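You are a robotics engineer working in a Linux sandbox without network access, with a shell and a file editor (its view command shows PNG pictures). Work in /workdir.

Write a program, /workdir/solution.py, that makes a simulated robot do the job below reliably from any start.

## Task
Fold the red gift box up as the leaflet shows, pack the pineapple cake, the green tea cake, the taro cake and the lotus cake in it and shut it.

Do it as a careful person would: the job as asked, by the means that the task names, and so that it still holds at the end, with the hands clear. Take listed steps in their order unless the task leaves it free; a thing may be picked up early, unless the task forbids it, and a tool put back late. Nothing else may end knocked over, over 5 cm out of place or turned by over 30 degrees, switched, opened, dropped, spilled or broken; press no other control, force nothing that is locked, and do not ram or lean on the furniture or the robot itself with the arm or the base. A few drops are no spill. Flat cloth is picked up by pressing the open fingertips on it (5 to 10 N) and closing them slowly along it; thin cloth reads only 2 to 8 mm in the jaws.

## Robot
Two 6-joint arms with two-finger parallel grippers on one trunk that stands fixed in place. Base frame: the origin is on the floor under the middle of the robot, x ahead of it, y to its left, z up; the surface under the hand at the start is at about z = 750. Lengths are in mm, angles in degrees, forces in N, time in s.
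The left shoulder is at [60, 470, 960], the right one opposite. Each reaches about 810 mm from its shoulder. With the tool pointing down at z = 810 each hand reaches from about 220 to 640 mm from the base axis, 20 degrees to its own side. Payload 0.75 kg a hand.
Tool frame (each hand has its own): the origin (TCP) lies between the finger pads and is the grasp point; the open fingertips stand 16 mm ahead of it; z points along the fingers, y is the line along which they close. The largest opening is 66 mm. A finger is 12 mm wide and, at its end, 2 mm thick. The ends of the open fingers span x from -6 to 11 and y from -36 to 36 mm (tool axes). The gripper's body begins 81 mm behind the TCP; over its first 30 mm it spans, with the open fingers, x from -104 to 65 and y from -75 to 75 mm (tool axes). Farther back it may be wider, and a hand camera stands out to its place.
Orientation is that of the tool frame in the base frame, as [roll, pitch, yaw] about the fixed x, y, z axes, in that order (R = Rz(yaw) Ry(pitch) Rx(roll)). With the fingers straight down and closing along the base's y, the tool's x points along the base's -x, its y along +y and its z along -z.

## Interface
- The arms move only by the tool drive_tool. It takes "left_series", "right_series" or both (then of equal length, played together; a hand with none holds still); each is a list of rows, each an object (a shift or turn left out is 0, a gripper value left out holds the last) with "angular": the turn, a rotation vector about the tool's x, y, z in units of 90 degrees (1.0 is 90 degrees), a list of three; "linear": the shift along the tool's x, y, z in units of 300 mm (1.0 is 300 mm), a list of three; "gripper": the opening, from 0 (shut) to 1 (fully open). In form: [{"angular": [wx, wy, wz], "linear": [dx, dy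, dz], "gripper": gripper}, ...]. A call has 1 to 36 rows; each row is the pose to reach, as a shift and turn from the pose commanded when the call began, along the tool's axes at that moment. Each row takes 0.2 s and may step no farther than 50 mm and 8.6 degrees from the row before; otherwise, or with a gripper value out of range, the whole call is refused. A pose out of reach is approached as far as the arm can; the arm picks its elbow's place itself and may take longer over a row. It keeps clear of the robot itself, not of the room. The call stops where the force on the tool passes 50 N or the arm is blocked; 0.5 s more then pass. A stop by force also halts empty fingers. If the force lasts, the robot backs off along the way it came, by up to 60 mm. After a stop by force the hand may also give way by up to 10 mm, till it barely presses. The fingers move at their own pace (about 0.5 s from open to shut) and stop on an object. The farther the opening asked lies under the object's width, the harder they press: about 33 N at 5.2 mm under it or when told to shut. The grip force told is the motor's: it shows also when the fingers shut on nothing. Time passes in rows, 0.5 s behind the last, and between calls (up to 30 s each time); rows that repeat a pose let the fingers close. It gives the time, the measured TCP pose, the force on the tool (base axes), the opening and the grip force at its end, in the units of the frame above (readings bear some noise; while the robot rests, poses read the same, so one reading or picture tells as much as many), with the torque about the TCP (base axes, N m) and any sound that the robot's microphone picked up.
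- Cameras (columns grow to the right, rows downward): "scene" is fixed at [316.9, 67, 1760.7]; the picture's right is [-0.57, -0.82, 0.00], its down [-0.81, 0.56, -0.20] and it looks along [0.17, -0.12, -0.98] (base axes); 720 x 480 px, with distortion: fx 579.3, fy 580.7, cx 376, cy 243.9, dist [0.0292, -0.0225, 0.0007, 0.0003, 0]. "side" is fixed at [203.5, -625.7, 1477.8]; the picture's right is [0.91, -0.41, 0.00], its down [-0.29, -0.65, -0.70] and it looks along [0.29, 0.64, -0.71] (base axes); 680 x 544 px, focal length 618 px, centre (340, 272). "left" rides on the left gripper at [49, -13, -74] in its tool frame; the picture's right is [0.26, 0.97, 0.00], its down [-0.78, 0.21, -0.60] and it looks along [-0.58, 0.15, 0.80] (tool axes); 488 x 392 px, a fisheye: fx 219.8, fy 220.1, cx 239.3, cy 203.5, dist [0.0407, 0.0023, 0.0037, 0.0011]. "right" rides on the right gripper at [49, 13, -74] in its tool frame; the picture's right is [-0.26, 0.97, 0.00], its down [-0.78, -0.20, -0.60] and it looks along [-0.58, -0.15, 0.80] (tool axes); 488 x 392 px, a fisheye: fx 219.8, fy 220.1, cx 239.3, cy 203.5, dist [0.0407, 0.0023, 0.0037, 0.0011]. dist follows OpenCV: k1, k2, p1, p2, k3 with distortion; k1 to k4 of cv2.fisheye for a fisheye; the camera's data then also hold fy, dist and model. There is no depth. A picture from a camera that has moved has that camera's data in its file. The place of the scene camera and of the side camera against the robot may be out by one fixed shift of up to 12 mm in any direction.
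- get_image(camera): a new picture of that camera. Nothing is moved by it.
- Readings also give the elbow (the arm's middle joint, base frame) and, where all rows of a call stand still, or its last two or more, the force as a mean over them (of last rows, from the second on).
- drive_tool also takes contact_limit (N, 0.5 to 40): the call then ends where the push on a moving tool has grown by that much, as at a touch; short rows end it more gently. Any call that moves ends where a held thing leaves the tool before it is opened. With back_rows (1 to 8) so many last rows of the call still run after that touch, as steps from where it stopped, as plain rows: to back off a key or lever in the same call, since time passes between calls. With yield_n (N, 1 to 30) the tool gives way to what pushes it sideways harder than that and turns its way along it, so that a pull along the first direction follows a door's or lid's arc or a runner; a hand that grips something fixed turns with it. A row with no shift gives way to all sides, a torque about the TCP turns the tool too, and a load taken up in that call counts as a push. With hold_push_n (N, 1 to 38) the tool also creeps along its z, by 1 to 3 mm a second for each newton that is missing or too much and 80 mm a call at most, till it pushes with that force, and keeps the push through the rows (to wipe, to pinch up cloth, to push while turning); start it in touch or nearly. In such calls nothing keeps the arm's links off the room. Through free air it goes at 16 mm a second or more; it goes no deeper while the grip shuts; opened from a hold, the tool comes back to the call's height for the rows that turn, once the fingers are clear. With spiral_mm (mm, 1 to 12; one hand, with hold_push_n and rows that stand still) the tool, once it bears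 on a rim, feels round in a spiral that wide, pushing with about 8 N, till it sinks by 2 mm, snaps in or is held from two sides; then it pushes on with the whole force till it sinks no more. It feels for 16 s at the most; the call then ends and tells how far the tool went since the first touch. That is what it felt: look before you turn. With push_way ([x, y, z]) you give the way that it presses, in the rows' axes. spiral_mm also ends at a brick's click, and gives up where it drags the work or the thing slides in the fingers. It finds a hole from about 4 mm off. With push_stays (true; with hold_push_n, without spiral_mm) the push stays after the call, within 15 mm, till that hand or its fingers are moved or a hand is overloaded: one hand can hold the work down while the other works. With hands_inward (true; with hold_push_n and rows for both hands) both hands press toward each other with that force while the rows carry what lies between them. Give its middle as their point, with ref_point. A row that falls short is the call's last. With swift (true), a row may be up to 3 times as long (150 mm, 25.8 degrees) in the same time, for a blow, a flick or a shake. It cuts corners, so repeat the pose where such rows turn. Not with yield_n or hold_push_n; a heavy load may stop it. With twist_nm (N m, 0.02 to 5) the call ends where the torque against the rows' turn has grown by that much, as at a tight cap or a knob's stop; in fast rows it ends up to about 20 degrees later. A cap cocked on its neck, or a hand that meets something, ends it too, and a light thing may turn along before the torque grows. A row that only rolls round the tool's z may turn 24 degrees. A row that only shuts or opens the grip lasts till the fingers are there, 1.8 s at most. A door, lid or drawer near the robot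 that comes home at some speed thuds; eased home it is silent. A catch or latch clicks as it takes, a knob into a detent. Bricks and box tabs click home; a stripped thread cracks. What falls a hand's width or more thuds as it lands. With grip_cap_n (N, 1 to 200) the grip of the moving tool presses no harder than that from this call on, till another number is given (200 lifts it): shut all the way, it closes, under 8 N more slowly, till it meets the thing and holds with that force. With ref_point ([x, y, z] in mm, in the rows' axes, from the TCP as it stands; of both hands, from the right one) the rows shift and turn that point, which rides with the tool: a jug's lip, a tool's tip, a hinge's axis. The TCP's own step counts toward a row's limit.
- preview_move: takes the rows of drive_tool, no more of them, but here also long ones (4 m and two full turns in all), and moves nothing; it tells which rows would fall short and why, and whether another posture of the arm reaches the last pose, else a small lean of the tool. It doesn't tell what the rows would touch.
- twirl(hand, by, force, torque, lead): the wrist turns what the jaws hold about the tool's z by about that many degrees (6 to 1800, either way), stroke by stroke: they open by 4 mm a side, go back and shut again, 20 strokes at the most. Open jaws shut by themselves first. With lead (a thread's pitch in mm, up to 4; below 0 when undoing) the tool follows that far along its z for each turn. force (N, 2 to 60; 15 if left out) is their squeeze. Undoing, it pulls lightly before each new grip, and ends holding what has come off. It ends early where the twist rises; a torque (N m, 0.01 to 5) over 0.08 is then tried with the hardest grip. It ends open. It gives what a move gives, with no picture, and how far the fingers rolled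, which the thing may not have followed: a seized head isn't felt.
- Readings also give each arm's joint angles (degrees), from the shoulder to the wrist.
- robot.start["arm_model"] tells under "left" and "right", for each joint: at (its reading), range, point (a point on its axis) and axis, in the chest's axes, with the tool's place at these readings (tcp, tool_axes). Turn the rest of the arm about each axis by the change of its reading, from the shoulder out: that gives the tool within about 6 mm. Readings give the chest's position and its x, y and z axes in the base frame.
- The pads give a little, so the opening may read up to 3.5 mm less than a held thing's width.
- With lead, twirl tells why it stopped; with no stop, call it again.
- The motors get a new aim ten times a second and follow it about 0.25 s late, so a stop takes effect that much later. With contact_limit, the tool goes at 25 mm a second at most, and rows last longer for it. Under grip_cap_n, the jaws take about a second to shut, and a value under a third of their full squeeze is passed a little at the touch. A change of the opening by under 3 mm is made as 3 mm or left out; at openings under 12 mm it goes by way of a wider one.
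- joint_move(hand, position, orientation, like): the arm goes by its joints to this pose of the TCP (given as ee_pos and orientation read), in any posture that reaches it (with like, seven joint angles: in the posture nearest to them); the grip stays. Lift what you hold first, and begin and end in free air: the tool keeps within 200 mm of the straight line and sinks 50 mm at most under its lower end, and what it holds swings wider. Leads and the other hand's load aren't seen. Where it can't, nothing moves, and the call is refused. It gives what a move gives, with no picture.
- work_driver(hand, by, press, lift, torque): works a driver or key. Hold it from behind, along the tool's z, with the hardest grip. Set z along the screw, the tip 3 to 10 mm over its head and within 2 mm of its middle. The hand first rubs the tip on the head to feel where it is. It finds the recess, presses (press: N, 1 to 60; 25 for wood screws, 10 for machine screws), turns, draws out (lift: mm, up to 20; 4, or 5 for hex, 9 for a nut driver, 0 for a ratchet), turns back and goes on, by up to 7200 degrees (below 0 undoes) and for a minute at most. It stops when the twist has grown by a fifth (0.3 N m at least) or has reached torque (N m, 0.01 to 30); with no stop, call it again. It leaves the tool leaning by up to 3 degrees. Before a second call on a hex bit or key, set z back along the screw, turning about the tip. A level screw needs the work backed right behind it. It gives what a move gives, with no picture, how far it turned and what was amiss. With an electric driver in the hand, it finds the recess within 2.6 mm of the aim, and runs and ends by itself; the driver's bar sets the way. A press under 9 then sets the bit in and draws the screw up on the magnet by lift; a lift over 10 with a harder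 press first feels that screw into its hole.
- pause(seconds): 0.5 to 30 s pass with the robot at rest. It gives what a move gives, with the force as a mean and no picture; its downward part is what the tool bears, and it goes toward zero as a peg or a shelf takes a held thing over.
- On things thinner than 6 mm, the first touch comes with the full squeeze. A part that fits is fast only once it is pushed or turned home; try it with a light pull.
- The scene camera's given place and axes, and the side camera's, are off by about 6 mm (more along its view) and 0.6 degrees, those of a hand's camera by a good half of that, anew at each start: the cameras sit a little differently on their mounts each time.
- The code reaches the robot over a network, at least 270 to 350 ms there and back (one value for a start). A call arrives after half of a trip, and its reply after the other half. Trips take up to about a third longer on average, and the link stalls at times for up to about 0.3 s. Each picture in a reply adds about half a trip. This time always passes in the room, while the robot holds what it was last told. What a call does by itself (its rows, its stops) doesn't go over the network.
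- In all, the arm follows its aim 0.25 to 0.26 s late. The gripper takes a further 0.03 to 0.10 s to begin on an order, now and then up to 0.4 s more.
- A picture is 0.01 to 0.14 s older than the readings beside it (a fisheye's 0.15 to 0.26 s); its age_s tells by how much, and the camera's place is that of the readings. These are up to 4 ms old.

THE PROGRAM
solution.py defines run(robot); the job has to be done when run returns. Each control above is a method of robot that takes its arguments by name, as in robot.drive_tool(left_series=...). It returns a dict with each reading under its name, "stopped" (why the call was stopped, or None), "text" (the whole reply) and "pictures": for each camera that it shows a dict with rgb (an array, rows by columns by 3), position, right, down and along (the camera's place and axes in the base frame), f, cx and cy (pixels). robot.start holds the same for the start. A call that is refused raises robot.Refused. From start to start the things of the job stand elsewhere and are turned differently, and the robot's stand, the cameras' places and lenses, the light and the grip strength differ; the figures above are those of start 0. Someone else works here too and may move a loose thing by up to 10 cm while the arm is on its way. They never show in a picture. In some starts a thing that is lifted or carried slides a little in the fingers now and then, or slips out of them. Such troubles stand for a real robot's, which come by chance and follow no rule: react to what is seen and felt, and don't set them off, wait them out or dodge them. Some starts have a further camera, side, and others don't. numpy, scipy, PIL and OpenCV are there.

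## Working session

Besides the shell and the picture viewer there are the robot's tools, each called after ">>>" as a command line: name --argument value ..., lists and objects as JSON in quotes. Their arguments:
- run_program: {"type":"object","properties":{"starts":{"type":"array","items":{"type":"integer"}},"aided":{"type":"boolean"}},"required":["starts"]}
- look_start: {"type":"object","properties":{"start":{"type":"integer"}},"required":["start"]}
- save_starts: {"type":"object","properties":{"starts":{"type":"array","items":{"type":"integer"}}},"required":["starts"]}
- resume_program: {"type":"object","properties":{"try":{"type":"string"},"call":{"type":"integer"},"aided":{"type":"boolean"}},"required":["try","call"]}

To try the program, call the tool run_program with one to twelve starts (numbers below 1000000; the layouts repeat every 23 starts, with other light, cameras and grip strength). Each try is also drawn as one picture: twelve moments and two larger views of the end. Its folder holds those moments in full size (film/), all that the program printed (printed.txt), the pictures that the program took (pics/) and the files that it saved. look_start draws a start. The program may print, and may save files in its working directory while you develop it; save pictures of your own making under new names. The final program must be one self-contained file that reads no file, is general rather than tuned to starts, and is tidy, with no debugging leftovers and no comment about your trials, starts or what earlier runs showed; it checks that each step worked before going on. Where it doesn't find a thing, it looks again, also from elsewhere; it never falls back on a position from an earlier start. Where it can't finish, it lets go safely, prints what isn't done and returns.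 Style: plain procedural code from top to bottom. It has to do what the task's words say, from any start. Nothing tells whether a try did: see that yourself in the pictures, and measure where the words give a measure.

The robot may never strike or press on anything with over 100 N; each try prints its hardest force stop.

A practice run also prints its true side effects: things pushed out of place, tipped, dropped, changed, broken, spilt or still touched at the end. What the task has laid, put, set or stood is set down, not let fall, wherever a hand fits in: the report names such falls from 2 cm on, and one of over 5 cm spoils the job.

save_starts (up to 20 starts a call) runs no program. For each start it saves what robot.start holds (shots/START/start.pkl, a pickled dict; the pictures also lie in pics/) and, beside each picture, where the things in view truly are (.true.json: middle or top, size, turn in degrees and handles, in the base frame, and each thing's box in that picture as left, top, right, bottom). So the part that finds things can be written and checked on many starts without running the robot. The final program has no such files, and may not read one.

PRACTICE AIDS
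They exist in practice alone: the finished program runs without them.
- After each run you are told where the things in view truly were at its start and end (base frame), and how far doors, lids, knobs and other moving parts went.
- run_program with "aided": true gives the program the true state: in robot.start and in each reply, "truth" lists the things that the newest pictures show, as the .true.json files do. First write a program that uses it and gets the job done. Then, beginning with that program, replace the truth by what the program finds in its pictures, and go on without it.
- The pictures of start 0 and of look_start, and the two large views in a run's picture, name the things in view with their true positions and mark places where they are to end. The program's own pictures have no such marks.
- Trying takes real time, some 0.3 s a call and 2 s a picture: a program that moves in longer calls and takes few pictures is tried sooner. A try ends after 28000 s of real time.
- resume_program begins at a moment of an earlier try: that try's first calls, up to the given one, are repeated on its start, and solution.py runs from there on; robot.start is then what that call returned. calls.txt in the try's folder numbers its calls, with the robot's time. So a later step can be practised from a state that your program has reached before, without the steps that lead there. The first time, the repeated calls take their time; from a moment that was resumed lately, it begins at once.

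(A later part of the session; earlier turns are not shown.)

```bash
cd /workdir/dev; ls; wc -l k.py b.py m.py c.py v.py t.py s.py p.py l.py z.py dbg.py; cat mk.sh chk.sh t.sh r.sh
```

```text
an1.py
an10.py
an11.py
an12.py
an13.py
an14.py
an15.py
an16.py
an17.py
an18.py
an19.py
an2.py
an3.py
an4.py
an40.py
an41.py
an5.py
an6.py
an7.py
an8.py
an9.py
b.py
c.py
chk.sh
common.py
dbg.py
e1.py
e10.py
e11.py
e11_side_ok.py
e12.py
e13.py
e14.py
e15.py
e16.py
e17.py
e18.py
e19.py
e2.py
e20.py
e21.py
e22.py
e23.py
e24.py
e25.py
e26.py
e27.py
e28.py
e29.py
e3.py
e30.py
e31.py
e32.py
e33.py
e34.py
e35.py
e36.py
e37.py
e38.py
e39.py
e4.py
e40.py
e41.py
e42.py
e43.py
e44.py
e45.py
e46.py
e47.py
e5.py
e6.py
e7.py
e8.py
e9.py
ed.py
geo.py
k.py
l.py
l.sh
l_v1.py
l_v2.py
lint.py
m.py
mk.sh
mock.py
mont.py
p.py
p_v1.py
pk.sh
r.sh
ref.npy
s.py
s.sh
s_v1.py
s_v2.py
s_y3.py
sd.py
t.py
t.sh
t_v1.py
v.py
x1.py
z.py
  119 k.py
  123 b.py
  213 m.py
  136 c.py
  104 v.py
  172 t.py
  400 s.py
  230 p.py
  119 l.py
  195 z.py
  111 dbg.py
 1922 total
#!/bin/bash
cd /workdir/dev; cat k.py b.py m.py c.py v.py t.py $(ls -U s.py p.py l.py z.py 2>/dev/null) dbg.py $1 > ../solution.py; python3 -m py_compile ../solution.py
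#!/bin/bash
cd /workdir/dev; ./mk.sh e24.py; python3 lint.py; python3 mock.py | grep -i "trouble\|error\|EXC\|line " | head; ./mk.sh ${1:-e12.py}
#!/bin/bash
# troubles and outcome of every start of a run: t.sh 109
for d in /workdir/runs/$1_*; do echo "== ${d##*/} sides $(grep -c '^>> [0-9]* work_side' $d/log.txt) lids $(grep -c '^>> [0-9]* work_lid' $d/log.txt) steps $(grep -c '^>> [0-9]' $d/log.txt) $(grep '^>> w' $d/log.txt | tr -d '>\n')"; grep "TROUBLE\|^The box\|^Not\|Error\|crack\|thud" $d/log.txt | sed "s/; the commanded pose[^[]*/ /; s/, 'send:[0-9]*'//g; s/, 'move:[0-9]*'//g" | cut -c1-170; done
#!/bin/bash
# short log of one run dir: r.sh 081_start2 [width]
cat /workdir/runs/$1/log.txt | grep -v "^look\|near\|CHECKP\|   ! .*stopped\|^> survey" | sed 's/^#\([0-9]*\) look:/#\1/' | awk '/^>>/{printf "%s ",$0;next}{print}' | sed 's/>> //g; s/  */ /g' | cut -c1-${2:-190} | head -90
```

```bash
cd /workdir/dev; cat t.py z.py
```

```text
# ---------------------------------------------------------------- placing the hands

UP, AHEAD = np.array([0, 0, 1.0]), np.array([1.0, 0, 0])


def axes(z, x):
    z = unit(z)
    y = unit(np.cross(z, x))
    return np.c_[np.cross(y, z), y, z]


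def tool(p, z, x):
    return STATE["box"] @ pose(axes(z, x), p)


HAND_CORNERS = np.array([(x, s * y, z) for s in (1, -1) for x, y, z in
                         ((-30, 75, -97), (22, 75, -97), (-107, 22, -108), (-107, 22, -152), (63, 26, -85), (0, 36, 0))])


def reachable(hand, T):
    """Whether the arm gets there, with the hand clear of the robot's own platform."""
    corners = apply(T, HAND_CORNERS)
    if np.any((corners[:, 0] < 224) & (corners[:, 2] < 860)):
        return False
    try:
        return joints_for(hand, T)[4] > np.radians(15)
    except Trouble:
        return False


def leaning(hand, p, least=20):
    """A fingertip pose at p with the hand leaning to its own side, as upright as the reach allows."""
    for tilt in range(least, 46, 5):
        for ahead in (0, 0.2, 0.4):
            T = pose(axes([ahead, -SIDE[hand] * np.tan(np.radians(tilt)), -1], -AHEAD), p)
            if reachable(hand, shift(8, -8 * SIDE[hand], -5) @ T) and reachable(hand, shift(0, 0, 40) @ T):
                return T
    return None


def watching(hand):
    """A posture beside the box from which the hand's camera sees all of it."""
    middle = STATE["box"][:3, 3]
    eye = np.array([middle[0] - 30, middle[1] + 230 * SIDE[hand], middle[2] + 270])
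    view = axes(middle + [0, 0, 30] - eye, -SIDE[hand] * AHEAD)
    return joints_for(hand, pose(view, eye) @ turn(0, np.radians(-12)) @ inv(ARM[hand]["mount"]))


def stand_aside():
    rows = {hand: swing(hand, watching(hand), 66) for hand in HANDS}
    send({hand: rows[hand] + rows[hand][-1:] for hand in HANDS})
    for hand in HANDS:
        if ARM[hand]["guessed"]:
            jump(hand, watching(hand))


def look(*groups):
    """Stand aside, take a picture with every camera, and bring the model of the box up to date."""
    if not attempt(stand_aside):
        stand_aside()
    STATE["pics"] = [snap(name) for name in HANDS + tuple(STATE["fixed"])]
    return update_box(STATE["pics"], groups)


def find_table(pics):
    """Map how far each place lies inside the table's edge."""
    z = STATE["box"][2, 3]
    pale = sum(from_above(pic, np.float32(redness(pic)[1].min(2) > 0.6), z, 5.0) for pic in pics)
    plan = cv2.morphologyEx(np.uint8(pale > 1.5), cv2.MORPH_OPEN, np.ones((7, 7)))
    hull = cv2.fillConvexPoly(np.zeros_like(plan), cv2.convexHull(cv2.findNonZero(plan)), 1)
    STATE["table"] = 5.0 * cv2.distanceTransform(hull, cv2.DIST_L2, 5)


def on_table(p, margin):
    return STATE["table"][np.clip(p[0] / 5, 0, 179).astype(int), np.clip(p[1] / 5 + 150, 0, 299).astype(int)] >= margin


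MIDDLE = shift(0, 42, 0)


def drag_blank(goal):
    """Drag the flat blank toward a pose, with the fingertips of both hands pressed on it."""
    spots = [(u, v) for v, wide in ((-80, 110), (-30, 180), (30, 180), (80, 110), (130, 70), (175, 100), (235, 50))
             for u in np.linspace(-wide, wide, 1 + wide // 20)]
    start = STATE["box"] @ MIDDLE
    way = untwist(inv(start) @ goal @ MIDDLE)
    for share in (1, 0.7, 0.5, 0.35, 0.2):
        path = [start @ twist(way * share * t) @ inv(MIDDLE) for t in np.linspace(0, 1, 7)]
        tracks = [np.array([apply(T, [u, v, CARD + 1]) for T in path]) for u, v in spots]
        tracks = [P for P in tracks if all(295 < p[0] < max(goal[0, 3] + 160, start[0, 3] + 60) and on_table(p, 20) for p in P)]
        usable = [[P for P in tracks if all(leaning(hand, p) is not None for p in P)] for hand in HANDS]
        pairs = [(np.min(P[:, 1] - Q[:, 1]), P, Q) for P in usable[0] for Q in usable[1]]
        apart, *pair = max(pairs, key=lambda pair: pair[0], default=[0])
        if apart > 170:
            break
    else:
        raise Trouble("the flat box can't be reached with both hands")
    poses = {hand: [leaning(hand, p) for p in P] for hand, P in zip(HANDS, pair)}
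    send({hand: swing(hand, joints_for(hand, shift(0, 0, 40) @ poses[hand][0]), 0) for hand in HANDS})
    send({hand: route(hand, poses[hand][:1], 50) + route(hand, poses[hand][:1], force=-8 * UP) for hand in HANDS})
    send({hand: [(command_for(hand, blend(A, B, t), 2 * unit(B[:3, 3] - A[:3, 3]) - 8 * UP), 0)
                 for A, B in zip(poses[hand], poses[hand][1:]) for t in (0.33, 0.67, 1)] for hand in HANDS}, contact_limit=30)
    send({hand: route(hand, [poses[hand][-1]]) + route(hand, [shift(0, 0, 40) @ poses[hand][-1]]) for hand in HANDS})
    STATE["box"] = path[-1]


def make_pushes():
    """Strokes of a fingertip against the blank's edge: its track, and the shift and turn of the blank's middle.

    Places are complex numbers in the blank's own axes; each stroke has nine steps."""
    half = [(0 - 96j, 1j), (45 - 107j, 1j), (95 - 104j, 1j), (152 - 51j, 1j), (183 - 49j, 1j), (152 + 51j, -1j), (183 + 49j, -1j),
            (0 + 258j, -1j), (38 + 258j, -1j), (135 - 72j, -1), (135 + 72j, -1), (200 - 33j, -1), (200, -1), (200 + 33j, -1),
            (120 + 171j, -1), (72 + 223j, -1)]
    pushes = []
    for point, inward in half + [(-np.conj(point), -np.conj(inward)) for point, inward in half]:
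        for slant, length in itertools.product((-0.3, 0.01, 0.3), (20, 35, 55, 80, 110, 150)):
            lever, way = point - 42j - 4 * inward, inward * np.exp(1j * slant)
            spin = (np.conj(lever) * way).imag / 115 ** 2
            turns = np.exp(1j * spin * np.linspace(0, length, 9) / abs(way + 1j * spin * lever))
            shifts = way * (turns - 1) / (1j * spin)
            pushes.append([shifts + turns * lever - 9 * inward * (np.arange(9) == 0), shifts, turns])
    return np.transpose(pushes, (1, 0, 2))


PUSHES = make_pushes()
CORNERS = np.array([complex(u, v - 42) for outline in OUTLINES.values() for u, v in outline if np.hypot(u, v - 42) > 165])


def rate_pushes(place, facing, goal, farthest):
    """For each stroke from a pose of the blank: how far from the goal it ends, its hand, its track and its end."""
    track, middle, turns = place + facing * PUSHES[0], place + facing * PUSHES[1], facing * PUSHES[2]
    miss = np.hypot(np.abs(middle[:, -1] - complex(*goal[:2, 3])), 200 * np.angle(turns[:, -1] / complex(*goal[:2, 0])))
    free = on_table((track.real, track.imag), 15) & (track.real > 292) & (track.real < farthest + 150)
    free &= on_table((middle.real, middle.imag), 45) & (middle.real < farthest + 20)
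    for top, _ in STATE["cakes"].values():
        cake = (complex(*top[:2, 3]) - middle[:, 2::2]) / turns[:, 2::2]
        free[:, 2::2] &= np.abs(cake[..., None] - CORNERS).min(2) > 45
        free &= np.abs(track - complex(*top[:2, 3])) > 60
    ease = []
    for hand in HANDS:
        ray = track - complex(60, 470 * SIDE[hand])
        outward = np.diff(np.abs(ray)) / np.abs(np.diff(ray))
        ease.append(np.minimum(0.6 - outward.max(1), (680 - np.abs(ray).max(1)) / 200))
    miss[~free.all(1) | (np.max(ease, 0) < 0)] = np.inf
    return miss, np.argmax(ease, 0), track, middle[:, -1], turns[:, -1]


def push_blank(goal):
    """Push the flat blank by its edge toward a pose, with the first of the few strokes that lead nearest."""
    start, goal = STATE["box"] @ MIDDLE, goal @ MIDDLE
    farthest = max(start[0, 3], goal[0, 3] + 25)
    miss, hands, tracks, places, facings = rate_pushes(complex(*start[:2, 3]), complex(*start[:2, 0]), goal, farthest)
    plans = beam = [(miss[i], i, places[i], facings[i]) for i in np.argsort(miss)[:max(1, np.isfinite(miss).sum())]]
    for toll in (14, 24, 32):
        longer = []
        for _, first, *end in beam:
            further, _, _, *ends = rate_pushes(*end, goal, farthest)
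            longer += [(further[i] + toll, first, ends[0][i], ends[1][i]) for i in np.argsort(further)[:6]]
        beam = sorted(longer, key=FIRST)[:100]
        plans = plans + beam
    best = min(plans, key=lambda plan: plan[0] + 0.1 * miss[plan[1]])[1]
    hand = HANDS[hands[best]]
    poses = [leaning(hand, [p.real, p.imag, start[2, 3] - 1]) for p in tracks[best]]
    if np.isinf(miss[best]) or any(T is None for T in poses):
        raise Trouble("the flat box is out of reach")
    send({hand: swing(hand, joints_for(hand, shift(0, 0, 40) @ poses[0]), 0), other(hand): swing(other(hand), HOME)})
    move(hand, poses[0], speed=40, force=-1.5 * UP)
    move(hand, *poses, speed=25, force=-1.5 * UP, contact_limit=20)
    move(hand, shift(0, 0, 40) @ poses[-1])
    STATE["box"] = level(places[best].real, places[best].imag, start[2, 3], np.angle(facings[best])) @ inv(MIDDLE)


# ---------------------------------------------------------------- the job

def find_blank():
    for _ in range(3):
        STATE["box"] = max((search_blank(snap(name), 750) for name in STATE["fixed"]), key=FIRST)[1]
        STATE.update(views=[], places=[])
        good = survey()
        if min(good[hand] for hand in HANDS) >= 4:
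            return
    raise Trouble("the flat box isn't found")


def clear_bench():
    """Choose the place to work at, and set the cakes that lie in the way aside."""
    find_table(find_cakes(TINTS))
    x = next(x for x in range(int(np.clip((STATE["box"] @ MIDDLE)[0, 3] - 25, 362, 405)), 600, 5) if on_table((x, 0), 65))
    lid = np.sign(STATE["box"][1, 1])
    STATE["bench"] = level(x, -30 * lid, STATE["box"][2, 3], np.pi * (lid < 0))
    for _ in range(10):
        names = [name for name, (top, _) in STATE["cakes"].items() if in_the_way(top[:2, 3])]
        if not names:
            return
        name = min(names, key=lambda name: STATE["cakes"][name][0][0, 3])
        if not attempt(park, name):
            find_cakes([name])
    raise Trouble("the cakes can't be moved out of the way")


def away(goal):
    """How far the box is from a pose."""
    return np.linalg.norm(untwist(inv(goal) @ STATE["box"]) * [1, 1, 1, 200, 200, 200])


def place_blank():
    """Drag the blank to the bench; where the fingertips slip on it, push it by its edge."""
    step, fallback = drag_blank, push_blank
    look()
    for _ in range(16):
        before = STATE["box"]
        if away(STATE["bench"]) < 34:
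            return
        done = attempt(step, STATE["bench"])
        expected = away(before)
        look()
        if not done or away(before) < 0.35 * expected:
            step, fallback = fallback, step
    raise Trouble("the flat box doesn't slide into place")


def raise_wall(name):
    s = np.sign(STATE["box"][1, 1])
    behind, before = HANDS[::int(s)]
    for _ in range(7):
        folds = STATE["folds"]
        if folds[name] > 63:
            return
        if folds["back"] + folds["lid"] < 15:
            attempt(raise_lid, behind)
            look("back lid", "tuck")
        elif name == "front":
            attempt(lift_front_wall if folds["front"] < 15 else press_front_wall, before, s)
            look("front", "fear+", "fear-", "lid")
        else:
            attempt(press_back_wall, behind, s)
            look("back lid", "tuck", "bear+", "bear-")
    raise Trouble("the %s wall doesn't stay up" % name)


def face_box():
    """See that the box stands between the arms with its lid toward the robot."""
    goal = level(max(407, STATE["bench"][0, 3]), 0, STATE["box"][2, 3], np.pi / 2)
    for limit in (17, 22, 26, 30):
        if away(goal) < limit:
            return
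        attempt(turn_box, goal)
        look()
    raise Trouble("the box doesn't turn")


def work_ears(hand, names):
    hold(other(hand), -32 * SIDE[hand], 0)
    for name in names:
        fold_ear(hand, name)
    let_go(other(hand))


def fold_ears(hand, n):
    for _ in range(4):
        names = [name for name in ("fear" + n, "bear" + n) if STATE["folds"][name] < 70]
        if not names:
            return
        face_box()
        attempt(work_ears, hand, names)
        look("front", "back", *names)
    raise Trouble("the ears don't stay in")


def work_side(hand, n):
    holder, far = other(hand), "+-"[n == "+"]
    angles = [STATE["folds"][name + n] for name in ("outer", "top", "inner")]
    if angles[0] < 25:
        hold(holder, -32 * SIDE[hand], 0)
        if sum(angles) < 12:
            pry(hand, crease("inner" + n) @ shift(-3, 0, 0), 54.2, 76)
        elif sum(angles) < 28:
            raise_side(hand, n)
        else:
            lift_side(hand, n)
        let_go(holder)
    elif STATE["folds"]["outer" + far] > 80:
        hold(holder, -38 * SIDE[hand], -18, 20)
        roll_side(hand, n)
        step_back(holder)
        latch_side(hand, n)
    else:
        straight_up = angles[1] + angles[2] < 65
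        if straight_up:
            square_walls(hand, n)
        roll_side(hand, n, held=straight_up)
        latch_side(hand, n)


def fold_side(hand, n):
    names = [name + n for name in ("outer", "top", "inner", "fear", "bear")]
    for _ in range(9):
        face_box()
        STATE["heard"] = []
        attempt(work_side, hand, n)
        if not STATE["heard"]:
            STATE["folds"]["top" + n] = min(35, STATE["folds"]["top" + n])
        look("outer%s inner%s" % (n, n), "front", "back")
        if STATE["heard"] and STATE["folds"]["outer" + n] > 80:
            STATE["folds"].update(dict.fromkeys(names, 90))
            STATE["loose"] -= set(names)
            return
    raise Trouble("a side wall doesn't click in")


def pack_cakes():
    look()
    names = sorted(TINTS, key=lambda name: STATE["cakes"][name][0][1, 3])
    for name, (u, v) in zip(names, ((-30, -17), (-30, 25), (30, -17), (30, 25))):
        for _ in range(4):
            attempt(pack, name, u, v)
            if packed(u, v):
                break
            find_cakes([name])
        else:
            raise Trouble("the %s cake isn't packed" % name)


def fold_flaps():
    goal = level(max(430, STATE["bench"][0, 3]), 25, STATE["box"][2, 3], np.pi / 2)
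    for _ in range(10):
        folds = STATE["folds"]
        wings = [(hand, name) for hand, name in zip(HANDS, ("wing+", "wing-")) if folds[name] < 72]
        if away(goal) > 19:
            attempt(bring, goal)
            look()
        elif wings and folds["tuck"] < 25:
            attempt(work_wing, *wings[0])
            look("lid", wings[0][1])
        elif folds["tuck"] < 35:
            attempt(work_tuck)
            look("lid tuck")
        else:
            return
    raise Trouble("the lid's flaps don't stay folded")


def shut_lid():
    for _ in range(4):
        fold_flaps()
        pressed = attempt(work_lid)
        look("lid tuck")
        if pressed and STATE["folds"]["lid"] > 81:
            return
    raise Trouble("the lid doesn't stay shut")


def run(robot):
    job = [("find the flat box", find_blank), ("find the cakes and make room", clear_bench), ("bring the flat box to hand", place_blank),
           ("raise the front wall", raise_wall, "front"), ("raise the back wall", raise_wall, "back"),
           ("turn the left ears in", fold_ears, "left", "+"), ("turn the right ears in", fold_ears, "right", "-"),
           ("roll the left side wall in", fold_side, "left", "+"), ("roll the right side wall in", fold_side, "right", "-"),
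           ("press the side walls home", press_tops), ("pack the cakes", pack_cakes), ("shut the lid", shut_lid)]
    begin(robot)
    while job and attempt(*job[0][1:]):
        job.pop(0)
    if job:
        print("Not done: %s." % "; ".join(map(FIRST, job)))
    else:
        print("The box is folded, packed and shut.")
```

```bash
cd /workdir/dev; cat m.py p.py
```

```text
# ---------------------------------------------------------------- moving the arms

TIP = shift(2.5, 0, 16)
MASSES = [(1, 0.79, [20, 0, 226]), (2, 0.32, [0, 0, 106]), (3, 0.41, [0, 0, 251]), (4, 0.12, [0, 0, 47]),
          (5, 0.85, [-17, 0, 109])]
STIFFNESS = np.array([75.0, 340.0, 270.0, 70.0, 90.0, 15.0])
SAG = np.radians([0, 0.145, 0.09, 0.4, 0.3, 0])
DRAG = np.radians([0.16, 0.33, 0.42, 0.2, 0.2, 0.25])
DRAG_BY_LOAD = np.radians([0, 0.058, 0, 0, 0, 0])
HOME = np.radians([10, -5, 95, 0, 80, 0])
LOWEST = np.radians([-100, -95, 16, -160, 7, -165])
HIGHEST = np.radians([120, 67, 170, 160, 120, 165])

STATE = {}
ARM = {}


class Trouble(Exception):
    """A step could not be done."""


def jacobian(hand, q, point=None, frames=None):
    """Shift (mm) and turn of a point on the arm for each radian of each joint."""
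    frames = frames or links(hand, q)
    point = (frames[6] @ TIP)[:3, 3] if point is None else point
    lines = np.array([frames[i][:3, 1] if i in (1, 2, 4) else -SIDE[hand] * frames[i][:3, 2] for i in range(6)])
    return np.c_[np.cross(lines, point - np.array([F[:3, 3] for F in frames[:6]])), lines].T


def weight_torque(hand, q):
    frames = links(hand, q)
    return sum(-9.81e-3 * mass * jacobian(hand, q, apply(frames[k], at), frames)[2] * (np.arange(6) <= k)
               for k, mass, at in MASSES)


def tip_pose(hand, q=None):
    """Where the fingertips truly are."""
    arm = ARM[hand]
    return arm["base"] @ links(hand, (arm["q"] if q is None else q) + arm["offsets"])[6] @ TIP


def joints_for(hand, T):
    q = solve_joints(hand, inv(ARM[hand]["base"]) @ T @ inv(TIP))
    if q is None or np.any(q < LOWEST) or np.any(q > HIGHEST):
        raise Trouble("a place is out of the %s hand's reach %s" % (hand, q is not None and np.degrees(q)))
    return q - ARM[hand]["offsets"]


def note(reply):
    STATE["reply"] = reply
    for hand in HANDS:
        q = read_joints(reply, hand)
        miss = read_pose(reply, hand)[:3, 3] - links(hand, q)[6][:3, 3]
        J = jacobian(hand, q)[:3]
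        ARM[hand]["q"] = q + J.T @ np.linalg.solve(J @ J.T + 1e4 * np.eye(3), miss)
    return reply


def jump(hand, q):
    """Go to a posture by the joints. This also makes the commanded pose known again."""
    T = links(hand, q)[6]
    note(STATE["robot"].joint_move(hand=hand, position=T[:3, 3].tolist(),
                                   orientation=Rot.from_matrix(T[:3, :3]).as_euler("xyz", degrees=True).tolist()))
    ARM[hand].update(command=T, wanted=q, aim=tip_pose(hand, q), lean=np.zeros(6), trim=np.zeros(6), force=np.zeros(3),
                     guessed=False)


def command_for(hand, T, force):
    """The pose to command so that the soft arm, with its sag and friction, gets to T and pushes there."""
    arm = ARM[hand]
    q = joints_for(hand, T)
    load = weight_torque(hand, q)
    arm["lean"] = np.clip(arm["lean"] + (q - arm["wanted"]) / np.radians(0.1), -1, 1)
    arm.update(wanted=q, aim=T, force=force)
    push = jacobian(hand, q)[:3].T @ force / 1000 / STIFFNESS
    return links(hand, q - SAG * load + arm["lean"] * (DRAG + DRAG_BY_LOAD * np.abs(load)) + push + arm["trim"])[6]


def blend(A, B, t):
    step = untwist(inv(A) @ B)
    return A @ twist(step * t)


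def send(commands, **options):
    """Play lists of (commanded pose, opening), one list a hand. Card that gives way in the jaws doesn't end them."""
    count = max(len(rows) for rows in commands.values())
    queue = [{hand: rows[min(i, len(rows) - 1)] for hand, rows in commands.items()} for i in range(count)]
    while queue:
        part, series = [], {hand + "_series": [] for hand in queue[0]}
        last = {hand: ARM[hand]["command"] for hand in queue[0]}
        while queue and len(part) < 36:
            steps = [untwist(inv(last[hand]) @ queue[0][hand][0]) for hand in last]
            n = 1 + int(max(max(np.linalg.norm(v[:3]) / 45, np.linalg.norm(v[3:]) / np.radians(8)) for v in steps))
            row = {hand: (blend(last[hand], T, 1 / n), grip) for hand, (T, grip) in queue[0].items()}
            ways = {hand: untwist(inv(ARM[hand]["command"]) @ row[hand][0]) / np.repeat([300, np.pi / 2], 3) for hand in last}
            if max(np.linalg.norm(v.reshape(2, 3), axis=1).max() for v in ways.values()) > 0.97:
                break
            for hand, v in ways.items():
                series[hand + "_series"].append({"linear": v[:3].tolist(), "angular": v[3:].tolist(), "gripper": float(row[hand][1] / 66)})
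                last[hand] = row[hand][0]
            part.append(row)
            queue = queue[n == 1:]
        reply = note(STATE["robot"].drive_tool(**series, **options))
        STATE["heard"] += [line for line in reply["text"].splitlines() if "click" in line]
        for hand in last:
            ARM[hand]["command"], ARM[hand]["grip"] = part[-1][hand]
        if reply["stopped"]:
            held = {hand: (arm["command"], arm["grip"]) for hand, arm in ARM.items()}
            for hand, arm in ARM.items():
                arm.update(command=links(hand, arm["q"] - SAG * weight_torque(hand, arm["q"]))[6], guessed=True)
            slip = re.search(r"row (\d+).*held thing left", reply["stopped"])
            if STATE["carrying"] or not slip:
                raise Trouble(reply["stopped"])
            queue = [{**held, **row} for row in part[int(slip[1]) - 1:] + queue]


def route(hand, poses, speed=100, grip=None, force=(0, 0, 0)):
    """Commands along straight lines through the given fingertip poses, at a speed in mm/s."""
    arm = ARM[hand]
    poses = [arm["aim"]] + list(poses)
    steps = [untwist(inv(A) @ B) for A, B in zip(poses, poses[1:])]
    ends = np.cumsum([max(np.linalg.norm(v[:3]), 120 * np.linalg.norm(v[3:]), 1e-6) for v in steps])
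    n = max(2, int(np.ceil(ends[-1] / (0.2 * speed))))
    marks = np.linspace(0, ends[-1], n + 1)[1:]
    if ends[-1] / n > 5:
        marks = np.r_[marks[:-1], ends[-1] - np.array([0.35, 0.08, 0]) * ends[-1] / n]
    before, rows = arm["force"], []
    for k, t in enumerate(np.interp(marks, np.r_[0, ends], np.arange(len(poses)))):
        i = min(int(t), len(steps) - 1)
        push = before + (np.asarray(force) - before) * min(1, (k + 1) / 2)
        rows.append((command_for(hand, blend(poses[i], poses[i + 1], t - i), push), arm["grip"] if grip is None else grip))
    return rows


def move(hand, *poses, speed=100, grip=None, force=(0, 0, 0), **options):
    send({hand: route(hand, poses or [ARM[hand]["aim"]], speed, grip, force)}, **options)


def settle(hand, within=1.0):
    """In free air, work off what friction has left between the fingertips and their aim."""
    arm = ARM[hand]
    for _ in range(3):
        if np.linalg.norm(tip_pose(hand)[:3, 3] - arm["aim"][:3, 3]) < within:
            break
        miss = arm["wanted"] - arm["q"]
        off = np.abs(miss) * np.linalg.norm(jacobian(hand, arm["q"])[:3], axis=0) > 0.4 * within
        behind = off & (miss * arm["lean"] > 0) & (np.abs(arm["lean"]) > 0.9)
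        arm["trim"] = np.clip(arm["trim"] + np.where(behind, miss, 0), -0.01, 0.01)
        arm["lean"] = np.where(off, np.sign(miss), arm["lean"])
        move(hand)


def swing(hand, q, grip=None):
    """Commands that take the arm to a posture by its joints, without letting the fingertips dip on the way."""
    start = ARM[hand]["wanted"]
    poses = [tip_pose(hand, between) for between in np.linspace(start, q, 2 + int(np.max(np.abs(q - start)) / np.radians(5)))]
    lowest = min(poses[0][2, 3], poses[-1][2, 3], 900)
    ARM[hand]["trim"] = np.zeros(6)
    return route(hand, [shift(0, 0, max(0, lowest - T[2, 3])) @ T for T in poses[1:]], 170, grip)


def straight(hand, T):
    """Poses on the straight line to T, turned the way round that the wrist can go."""
    ends = ARM[hand]["aim"][:3, 3], T[:3, 3]
    postures = np.linspace(ARM[hand]["wanted"], joints_for(hand, T), 9)
    return [pose(tip_pose(hand, q)[:3, :3], p) for q, p in zip(postures, np.linspace(*ends, 9))]


def recover():
    """Let go, draw both hands back from whatever they touch, and take up the home posture."""
    for hand in HANDS:
        ARM[hand].update(wanted=ARM[hand]["q"], aim=tip_pose(hand), force=np.zeros(3))
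    if STATE["carrying"]:
        (hand, T), STATE["carrying"] = STATE["carrying"], None
        with contextlib.suppress(Trouble, STATE["robot"].Refused):
            if note(STATE["robot"].pause(seconds=2.5))[hand + "_grip_width"] > 15:
                move(hand, shift(0, 0, 75 + (T - tip_pose(hand))[2, 3]) @ tip_pose(hand))
                move(hand, *straight(hand, shift(0, 0, 75) @ T), T)
    widths = {hand: STATE["reply"][hand + "_grip_width"] for hand in HANDS}
    for back in (0, 70):
        for hand in HANDS:
            with contextlib.suppress(Trouble, STATE["robot"].Refused):
                T = ARM[hand]["aim"]
                if T[2, 3] < 960:
                    move(hand, shift(0, 0, 2 + back / 3) @ T @ shift(0, 0, -back), grip=min(66, widths[hand] + 22) * (widths[hand] > 0.7))
    for hand in HANDS:
        jump(hand, HOME)
    send({hand: swing(hand, HOME, 66) for hand in HANDS}, grip_cap_n=200)


def attempt(step, *args):
    """Do a step; where it goes wrong, let go and say so."""
    try:
        step(*args)
        return True
    except (Trouble, STATE["robot"].Refused) as why:
        print("%s: %s" % (step.__name__, why))
        recover()
        return False


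def begin(robot):
    STATE.update(robot=robot, heard=[], fixed={}, views=[], folds=dict(FLAT), loose=set(), cakes={}, carrying=None)
    for hand in HANDS:
        mount = inv(read_pose(robot.start, hand) @ TIP) @ camera_pose(robot.start["pictures"][hand])
        ARM[hand] = dict(base=np.eye(4), offsets=np.zeros(6), given_mount=mount, mount=mount, grip=66.0)
    for name in ("scene", "side"):
        if name in robot.start["pictures"]:
            STATE["fixed"][name] = camera_pose(robot.start["pictures"][name])
    for hand in HANDS:
        jump(hand, HOME)


# ---------------------------------------------------------------- the cakes

FACES = [(54.0, 33.0, 22.0), (54.0, 22.0, 33.0), (33.0, 22.0, 54.0)]


def patch(pic, frame, half):
    """Logarithm of the picture on a frame's xy plane, one cell a millimetre."""
    X, Y = np.mgrid[-half:half + 1, -half:half + 1]
    at = project(pic, apply(inv(pic["pose"]) @ frame, np.stack([X, Y, 0 * X], -1))).astype(np.float32)
    return np.log(cv2.remap(redness(pic)[1], at[..., 0], at[..., 1], cv2.INTER_LINEAR, borderMode=cv2.BORDER_REPLICATE) + 0.1)


def fit_face(pic, xy, size, reach=22):
    """The best match of a carton's top face near a place: how sharply the colour changes all round it, and its pose."""
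    a, b, half = int(size[0]), int(size[1]), reach + 32
    long, short = (a - 4) // 2 | 1, (b - 4) // 2 | 1

    def match(yaw):
        frame = level(*xy, STATE["box"][2, 3] + size[2], np.radians(yaw))
        image = cv2.GaussianBlur(patch(pic, frame, half), (0, 0), 0.8)
        image -= 0.8 * image.mean(2, keepdims=True)
        ends = np.linalg.norm(cv2.blur(np.gradient(image, axis=0), (short, 1)), axis=2)
        sides = np.linalg.norm(cv2.blur(np.gradient(image, axis=1), (1, long)), axis=2)
        edges = [np.roll(ends, (k, s * (short // 2)), (0, 1)) for k in (a // 2, a // 2 - a) for s in (1, -1)]
        edges += [np.roll(sides, (s * (long // 2), k), (0, 1)) for k in (b // 2, b // 2 - b) for s in (1, -1)]
        score = (8 / np.sum(1 / (np.array(edges) + 1e-6), 0))[32:-32, 32:-32]
        i, j = np.unravel_index(np.argmax(score), score.shape)
        return score[i, j], yaw, frame @ shift(i - reach + a % 2 / 2, j - reach + b % 2 / 2, 0)

    yaw = max(map(match, range(0, 180, 5)), key=FIRST)[1]
    return max(map(match, range(yaw - 3, yaw + 4)), key=FIRST)[::2]


def tint(pic, top, size):
    """Colour of a top face against the table round it: red and blue over green, and brightness."""
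    image = patch(pic, top, 55)
    a, b = int(size[0] / 2) - 3, int(size[1] / 2) - 3
    ring = np.vstack([image[0], image[-1], image[:, 0], image[:, -1]])
    table = np.median(ring[ring.min(1) >= np.median(ring.min(1))], 0)
    r, g, b = np.mean(image[55 - a:56 + a, 55 - b:56 + b], (0, 1)) - table
    return np.array([r - g, b - g, g])


TINTS = {"pineapple": (0.16, -0.92), "green tea": (-0.29, -0.38), "taro": (0.16, 0.33), "lotus": (0.06, -0.045)}


def check_cake(pic, name, xy, reach=22):
    """The named cake near a place in a picture: the sharpness of its edges, its top face and its size; None if it isn't there."""
    found = []
    for size in FACES:
        sharpness, top = fit_face(pic, xy, size, reach)
        colour = tint(pic, top, size)
        odd = np.log(complex(*colour[:2]) / complex(*TINTS[name]) + 1e-9)
        if sharpness > 0.006 and abs(odd.real) < 1.1 and abs(odd.imag) < 0.55 and colour[2] > -1.1:
            found.append((sharpness * (1 if size == FACES[0] else 0.6), top, size))
    return max(found, key=FIRST, default=None)


def confirm_cake(pics, name, xy):
    """Like check_cake, for the fit that the other pictures bear out best, and with the sum of their sharpness."""
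    fits = sorted(filter(None, (check_cake(pic, name, xy, 14) for pic in pics)), key=FIRST)
    backed = [(sum(sharpness for sharpness, T, faces in fits[:i] if faces == size and alike(T, top, 9)), top, size)
              for i, (_, top, size) in enumerate(fits)]
    return max(backed, key=FIRST, default=(0, None, None))


def alike(A, B, within):
    """Whether two poses of a cake's top face are nearly the same."""
    return np.linalg.norm((A - B)[:2, 3]) < within and abs(A[:2, 0] @ B[:2, 0]) > 0.975


def spot_cakes(pics):
    """For each cake, the places where the pictures agree on a blot of its tint, the likeliest first."""
    sums, count = dict.fromkeys(TINTS, 0), 0.3
    for pic in pics:
        red, even = (from_above(pic, image, STATE["box"][2, 3] + 18, 3.0) for image in redness(pic))
        seen = even.max(2) > 0.35
        card = cv2.dilate(cv2.erode(np.uint8(red > 0.2), np.ones((4, 4))), np.ones((11, 11))) > 0
        chroma = np.log((even[..., ::2] + 0.1) / (even[..., 1:2] + 0.1)) * (seen & ~card)[..., None]
        table = [cv2.medianBlur(np.uint8(np.clip(128 + 400 * chroma[..., k], 0, 255)), 35) / 400 - 0.32 for k in (0, 1)]
        for name, colour in TINTS.items():
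            share = (chroma[..., 0] - table[0] + 1j * (chroma[..., 1] - table[1])) / complex(*colour)
            blot = np.clip(share.real - 0.7 * np.abs(share.imag), -1, 1) * (seen & ~card) * np.where(np.abs(share) < 6, 1, -1)
            sums[name] += seen * (cv2.blur(blot, (11, 11)) - 2 * np.abs(cv2.blur(blot, (35, 35))))
        count += seen
    places = {}
    for name in TINTS:
        score = cv2.GaussianBlur(sums[name] / count, (0, 0), 1.5)
        peaks = np.argwhere((score == cv2.dilate(score, np.ones((21, 21)))) & (score > 0.1))
        spots = [3.0 * at - [0, 750] for at in sorted(peaks, key=lambda at: -score[tuple(at)])]
        places[name] = [xy for xy in spots if 200 < xy[0] < 760 and abs(xy[1]) < 650][:4]
    return places


def find_cakes(names):
    """Look the table over, from other places if need be, till the named cakes are found."""
    pics, missing = [], list(names)
    for waists, enough in (((35, 0), 0.025), ((-20, 55), 0.02), ((15, 70), 0.01)):
        for waist in waists:
            for hands in ([HANDS] if waist < 40 else [HANDS[:1], HANDS[1:]]):
                rows = {hand: swing(hand, np.r_[np.radians(waist) * (hand in hands), HOME[1:]], 66) for hand in HANDS}
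                send({hand: rows[hand] + rows[hand][-1:] for hand in HANDS})
                pics += [snap(name) for name in hands + tuple(STATE["fixed"])]
        places = spot_cakes(pics)
        for name in list(missing):
            support, *fit = max((confirm_cake(pics, name, xy) for xy in places[name]), key=FIRST, default=[0])
            if support > enough:
                STATE["cakes"][name] = fit
                missing.remove(name)
        if not missing:
            return pics
    raise Trouble("not found: " + ", ".join(missing))


def choose_grasp(top, packing):
    """The hand and the fingertips' pose on a cake, best on its ends; for packing upright and on its ends."""
    choices = []
    for hand in HANDS:
        for quarter in (1, 3) if packing else range(4):
            for tilt in (0,) if packing else (0, 15, -15, 30, -30, 40, -40):
                grasp = shift(0, 0, -5) @ turn(2, quarter * np.pi / 2) @ turn(1, np.radians(180 + tilt)) @ shift(0, 0, 5 if packing else 9)
                T = top @ grasp
                way = [T, T @ shift(0, 0, -80)] + [shift(6, -6 * SIDE[hand], z) @ T for z in (0, 45)]
                if all(reachable(hand, P) for P in way) and apply(T, HAND_CORNERS[HAND_CORNERS[:, 2] < 0])[:, 2].min() > STATE["box"][2, 3] + 32:
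                    q = joints_for(hand, T)
                    choices.append((abs(tilt) / 15 - 3 * (quarter % 2) + abs(q[5]) / 2 - SIDE[hand] * top[1, 3] / 100, hand, grasp))
    return min(choices, key=FIRST)[1:] if choices else None


def pick(name, packing):
    """Go over a cake, look at it from there, and take it gently; gives the hand and its grasp."""
    for _ in range(5):
        top, size = STATE["cakes"][name]
        choice = choose_grasp(top, packing)
        if choice is None:
            raise Trouble("the %s cake is out of reach" % name)
        hand, grasp = choice
        above = top @ grasp @ shift(0, 0, -80)
        send({hand: swing(hand, joints_for(hand, above), 66), other(hand): swing(other(hand), HOME)})
        settle(hand, 2)
        fit = check_cake(snap(hand), name, top[:2, 3])
        if fit is None:
            find_cakes([name])
            continue
        STATE["cakes"][name] = fit[1:]
        seen = fit[1] @ turn(2, np.pi * (fit[1][:2, 0] @ top[:2, 0] < 0))
        if fit[2] == size and alike(seen, top, 12):
            break
    else:
        raise Trouble("the %s cake doesn't stay in its place" % name)
    move(hand, seen @ grasp @ shift(0, 0, -28))
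    settle(hand)
    move(hand, seen @ grasp, speed=40)
    settle(hand)
    move(hand, grip=0, grip_cap_n=1.5)
    STATE["carrying"] = hand, shift(0, 0, 4) @ seen @ grasp
    move(hand, shift(0, 0, 34) @ seen @ grasp, speed=60)
    if abs(STATE["reply"][hand + "_grip_width"] - np.abs(grasp[:2, 1]) @ size[:2]) > 8:
        raise Trouble("the %s cake isn't in the fingers" % name)
    return hand, grasp


def set_down(hand, T, grip):
    """Lower a cake to a pose and open as it arrives, so that the fingers never bear down on it."""
    move(hand, shift(0, 0, 26) @ T, speed=60)
    settle(hand)
    STATE["carrying"], low = None, shift(0, 0, 2.5) @ T
    send({hand: route(hand, [low], 24) + route(hand, [low], grip=grip)})


def in_the_way(xy, margin=0):
    """Whether a cake there would be met by the blank on its way, or by the hands at work."""
    start, goal = ((T @ MIDDLE)[:2, 3] for T in (STATE["box"], STATE["bench"]))
    return min(np.linalg.norm(np.linspace(start, goal, 12) - xy, axis=1) - np.linspace(265, 290, 12)) < margin


def park(name):
    """Set a cake down on a free place beside the work, within easy reach."""
    hand, grasp = pick(name, False)
    start, size = ARM[hand]["aim"] @ inv(grasp), STATE["cakes"][name][1]
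    others = [top[:2, 3] for key, (top, _) in STATE["cakes"].items() if key != name]
    spots = [np.array([x, SIDE[hand] * y]) for x in range(340, 521, 30) for y in range(300, 581, 35)]
    spots = [xy for xy in spots if not in_the_way(xy, 30) and on_table(xy, 60) and all(np.linalg.norm(xy - p) > 105 for p in others)]
    for xy in sorted(spots, key=lambda xy: xy[0] + abs(xy[1])):
        for spin in np.radians([0, 30, -30, 60, -60, 90, -90, 120, -120]):
            path = [shift(*(t * (xy - start[:2, 3])), 0) @ start @ turn(2, t * spin) for t in np.linspace(0, 1, 9)]
            goal = shift(0, 0, -34) @ path[-1]
            if all(reachable(hand, T @ grasp) for T in path + [goal]) and reachable(hand, goal @ grasp @ shift(0, 0, -65)):
                move(hand, *[T @ grasp for T in path], speed=140)
                set_down(hand, goal @ grasp, 66)
                STATE["cakes"][name] = goal, size
                return release(hand, 66)
    raise Trouble("there is no free place for the %s cake" % name)


def pack(name, u, v):
    """Set a cake down on the floor of the box."""
    if choose_grasp(STATE["cakes"][name][0], True) is None:
        park(name)
    hand = choose_grasp(STATE["cakes"][name][0], True)[0]
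    goal = level(STATE["bench"][0, 3] + 10, 45 * SIDE[hand], STATE["box"][2, 3], np.pi / 2)
    if not reachable(hand, tool([u - 12 * SIDE[hand], v, 90], -UP, [0, 1, 0])):
        bring(goal)
        look()
    hand, grasp = pick(name, True)
    size = STATE["cakes"][name][1]
    goals = [STATE["box"] @ level(u, v, CARD + size[2], yaw) @ grasp for yaw in (0, np.pi)]
    goal = min(goals, key=lambda T: T[0, 0])
    over = shift(0, 0, 70) @ goal
    near = shift(0, SIDE[hand] * 190 - (goal - STATE["box"])[1, 3], 0)
    move(hand, *straight(hand, near @ shift(0, 0, 32) @ goal), near @ over, over, speed=140)
    settle(hand)
    set_down(hand, goal, size[0] + 7)
    STATE["cakes"][name] = goal @ inv(grasp), size
    move(hand, shift(0, 0, 20) @ goal, speed=40)
    move(hand, over, near @ over, grip_cap_n=200)


def packed(u, v):
    """Whether both hands' cameras show a cake at that place in the box."""
    look()
    X, Y = np.mgrid[-20:21:4, -10:11:4]
    points = apply(STATE["box"], np.stack([X + u, Y + v, 0 * X + 23], -1))
    for pic in STATE["pics"][:2]:
        at = project(pic, apply(inv(pic["pose"]), points)).astype(np.float32)
        if np.mean(cv2.remap(redness(pic)[0], at[..., 0], at[..., 1], cv2.INTER_LINEAR) < 0.22) < 0.4:
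            return False
    return True
```

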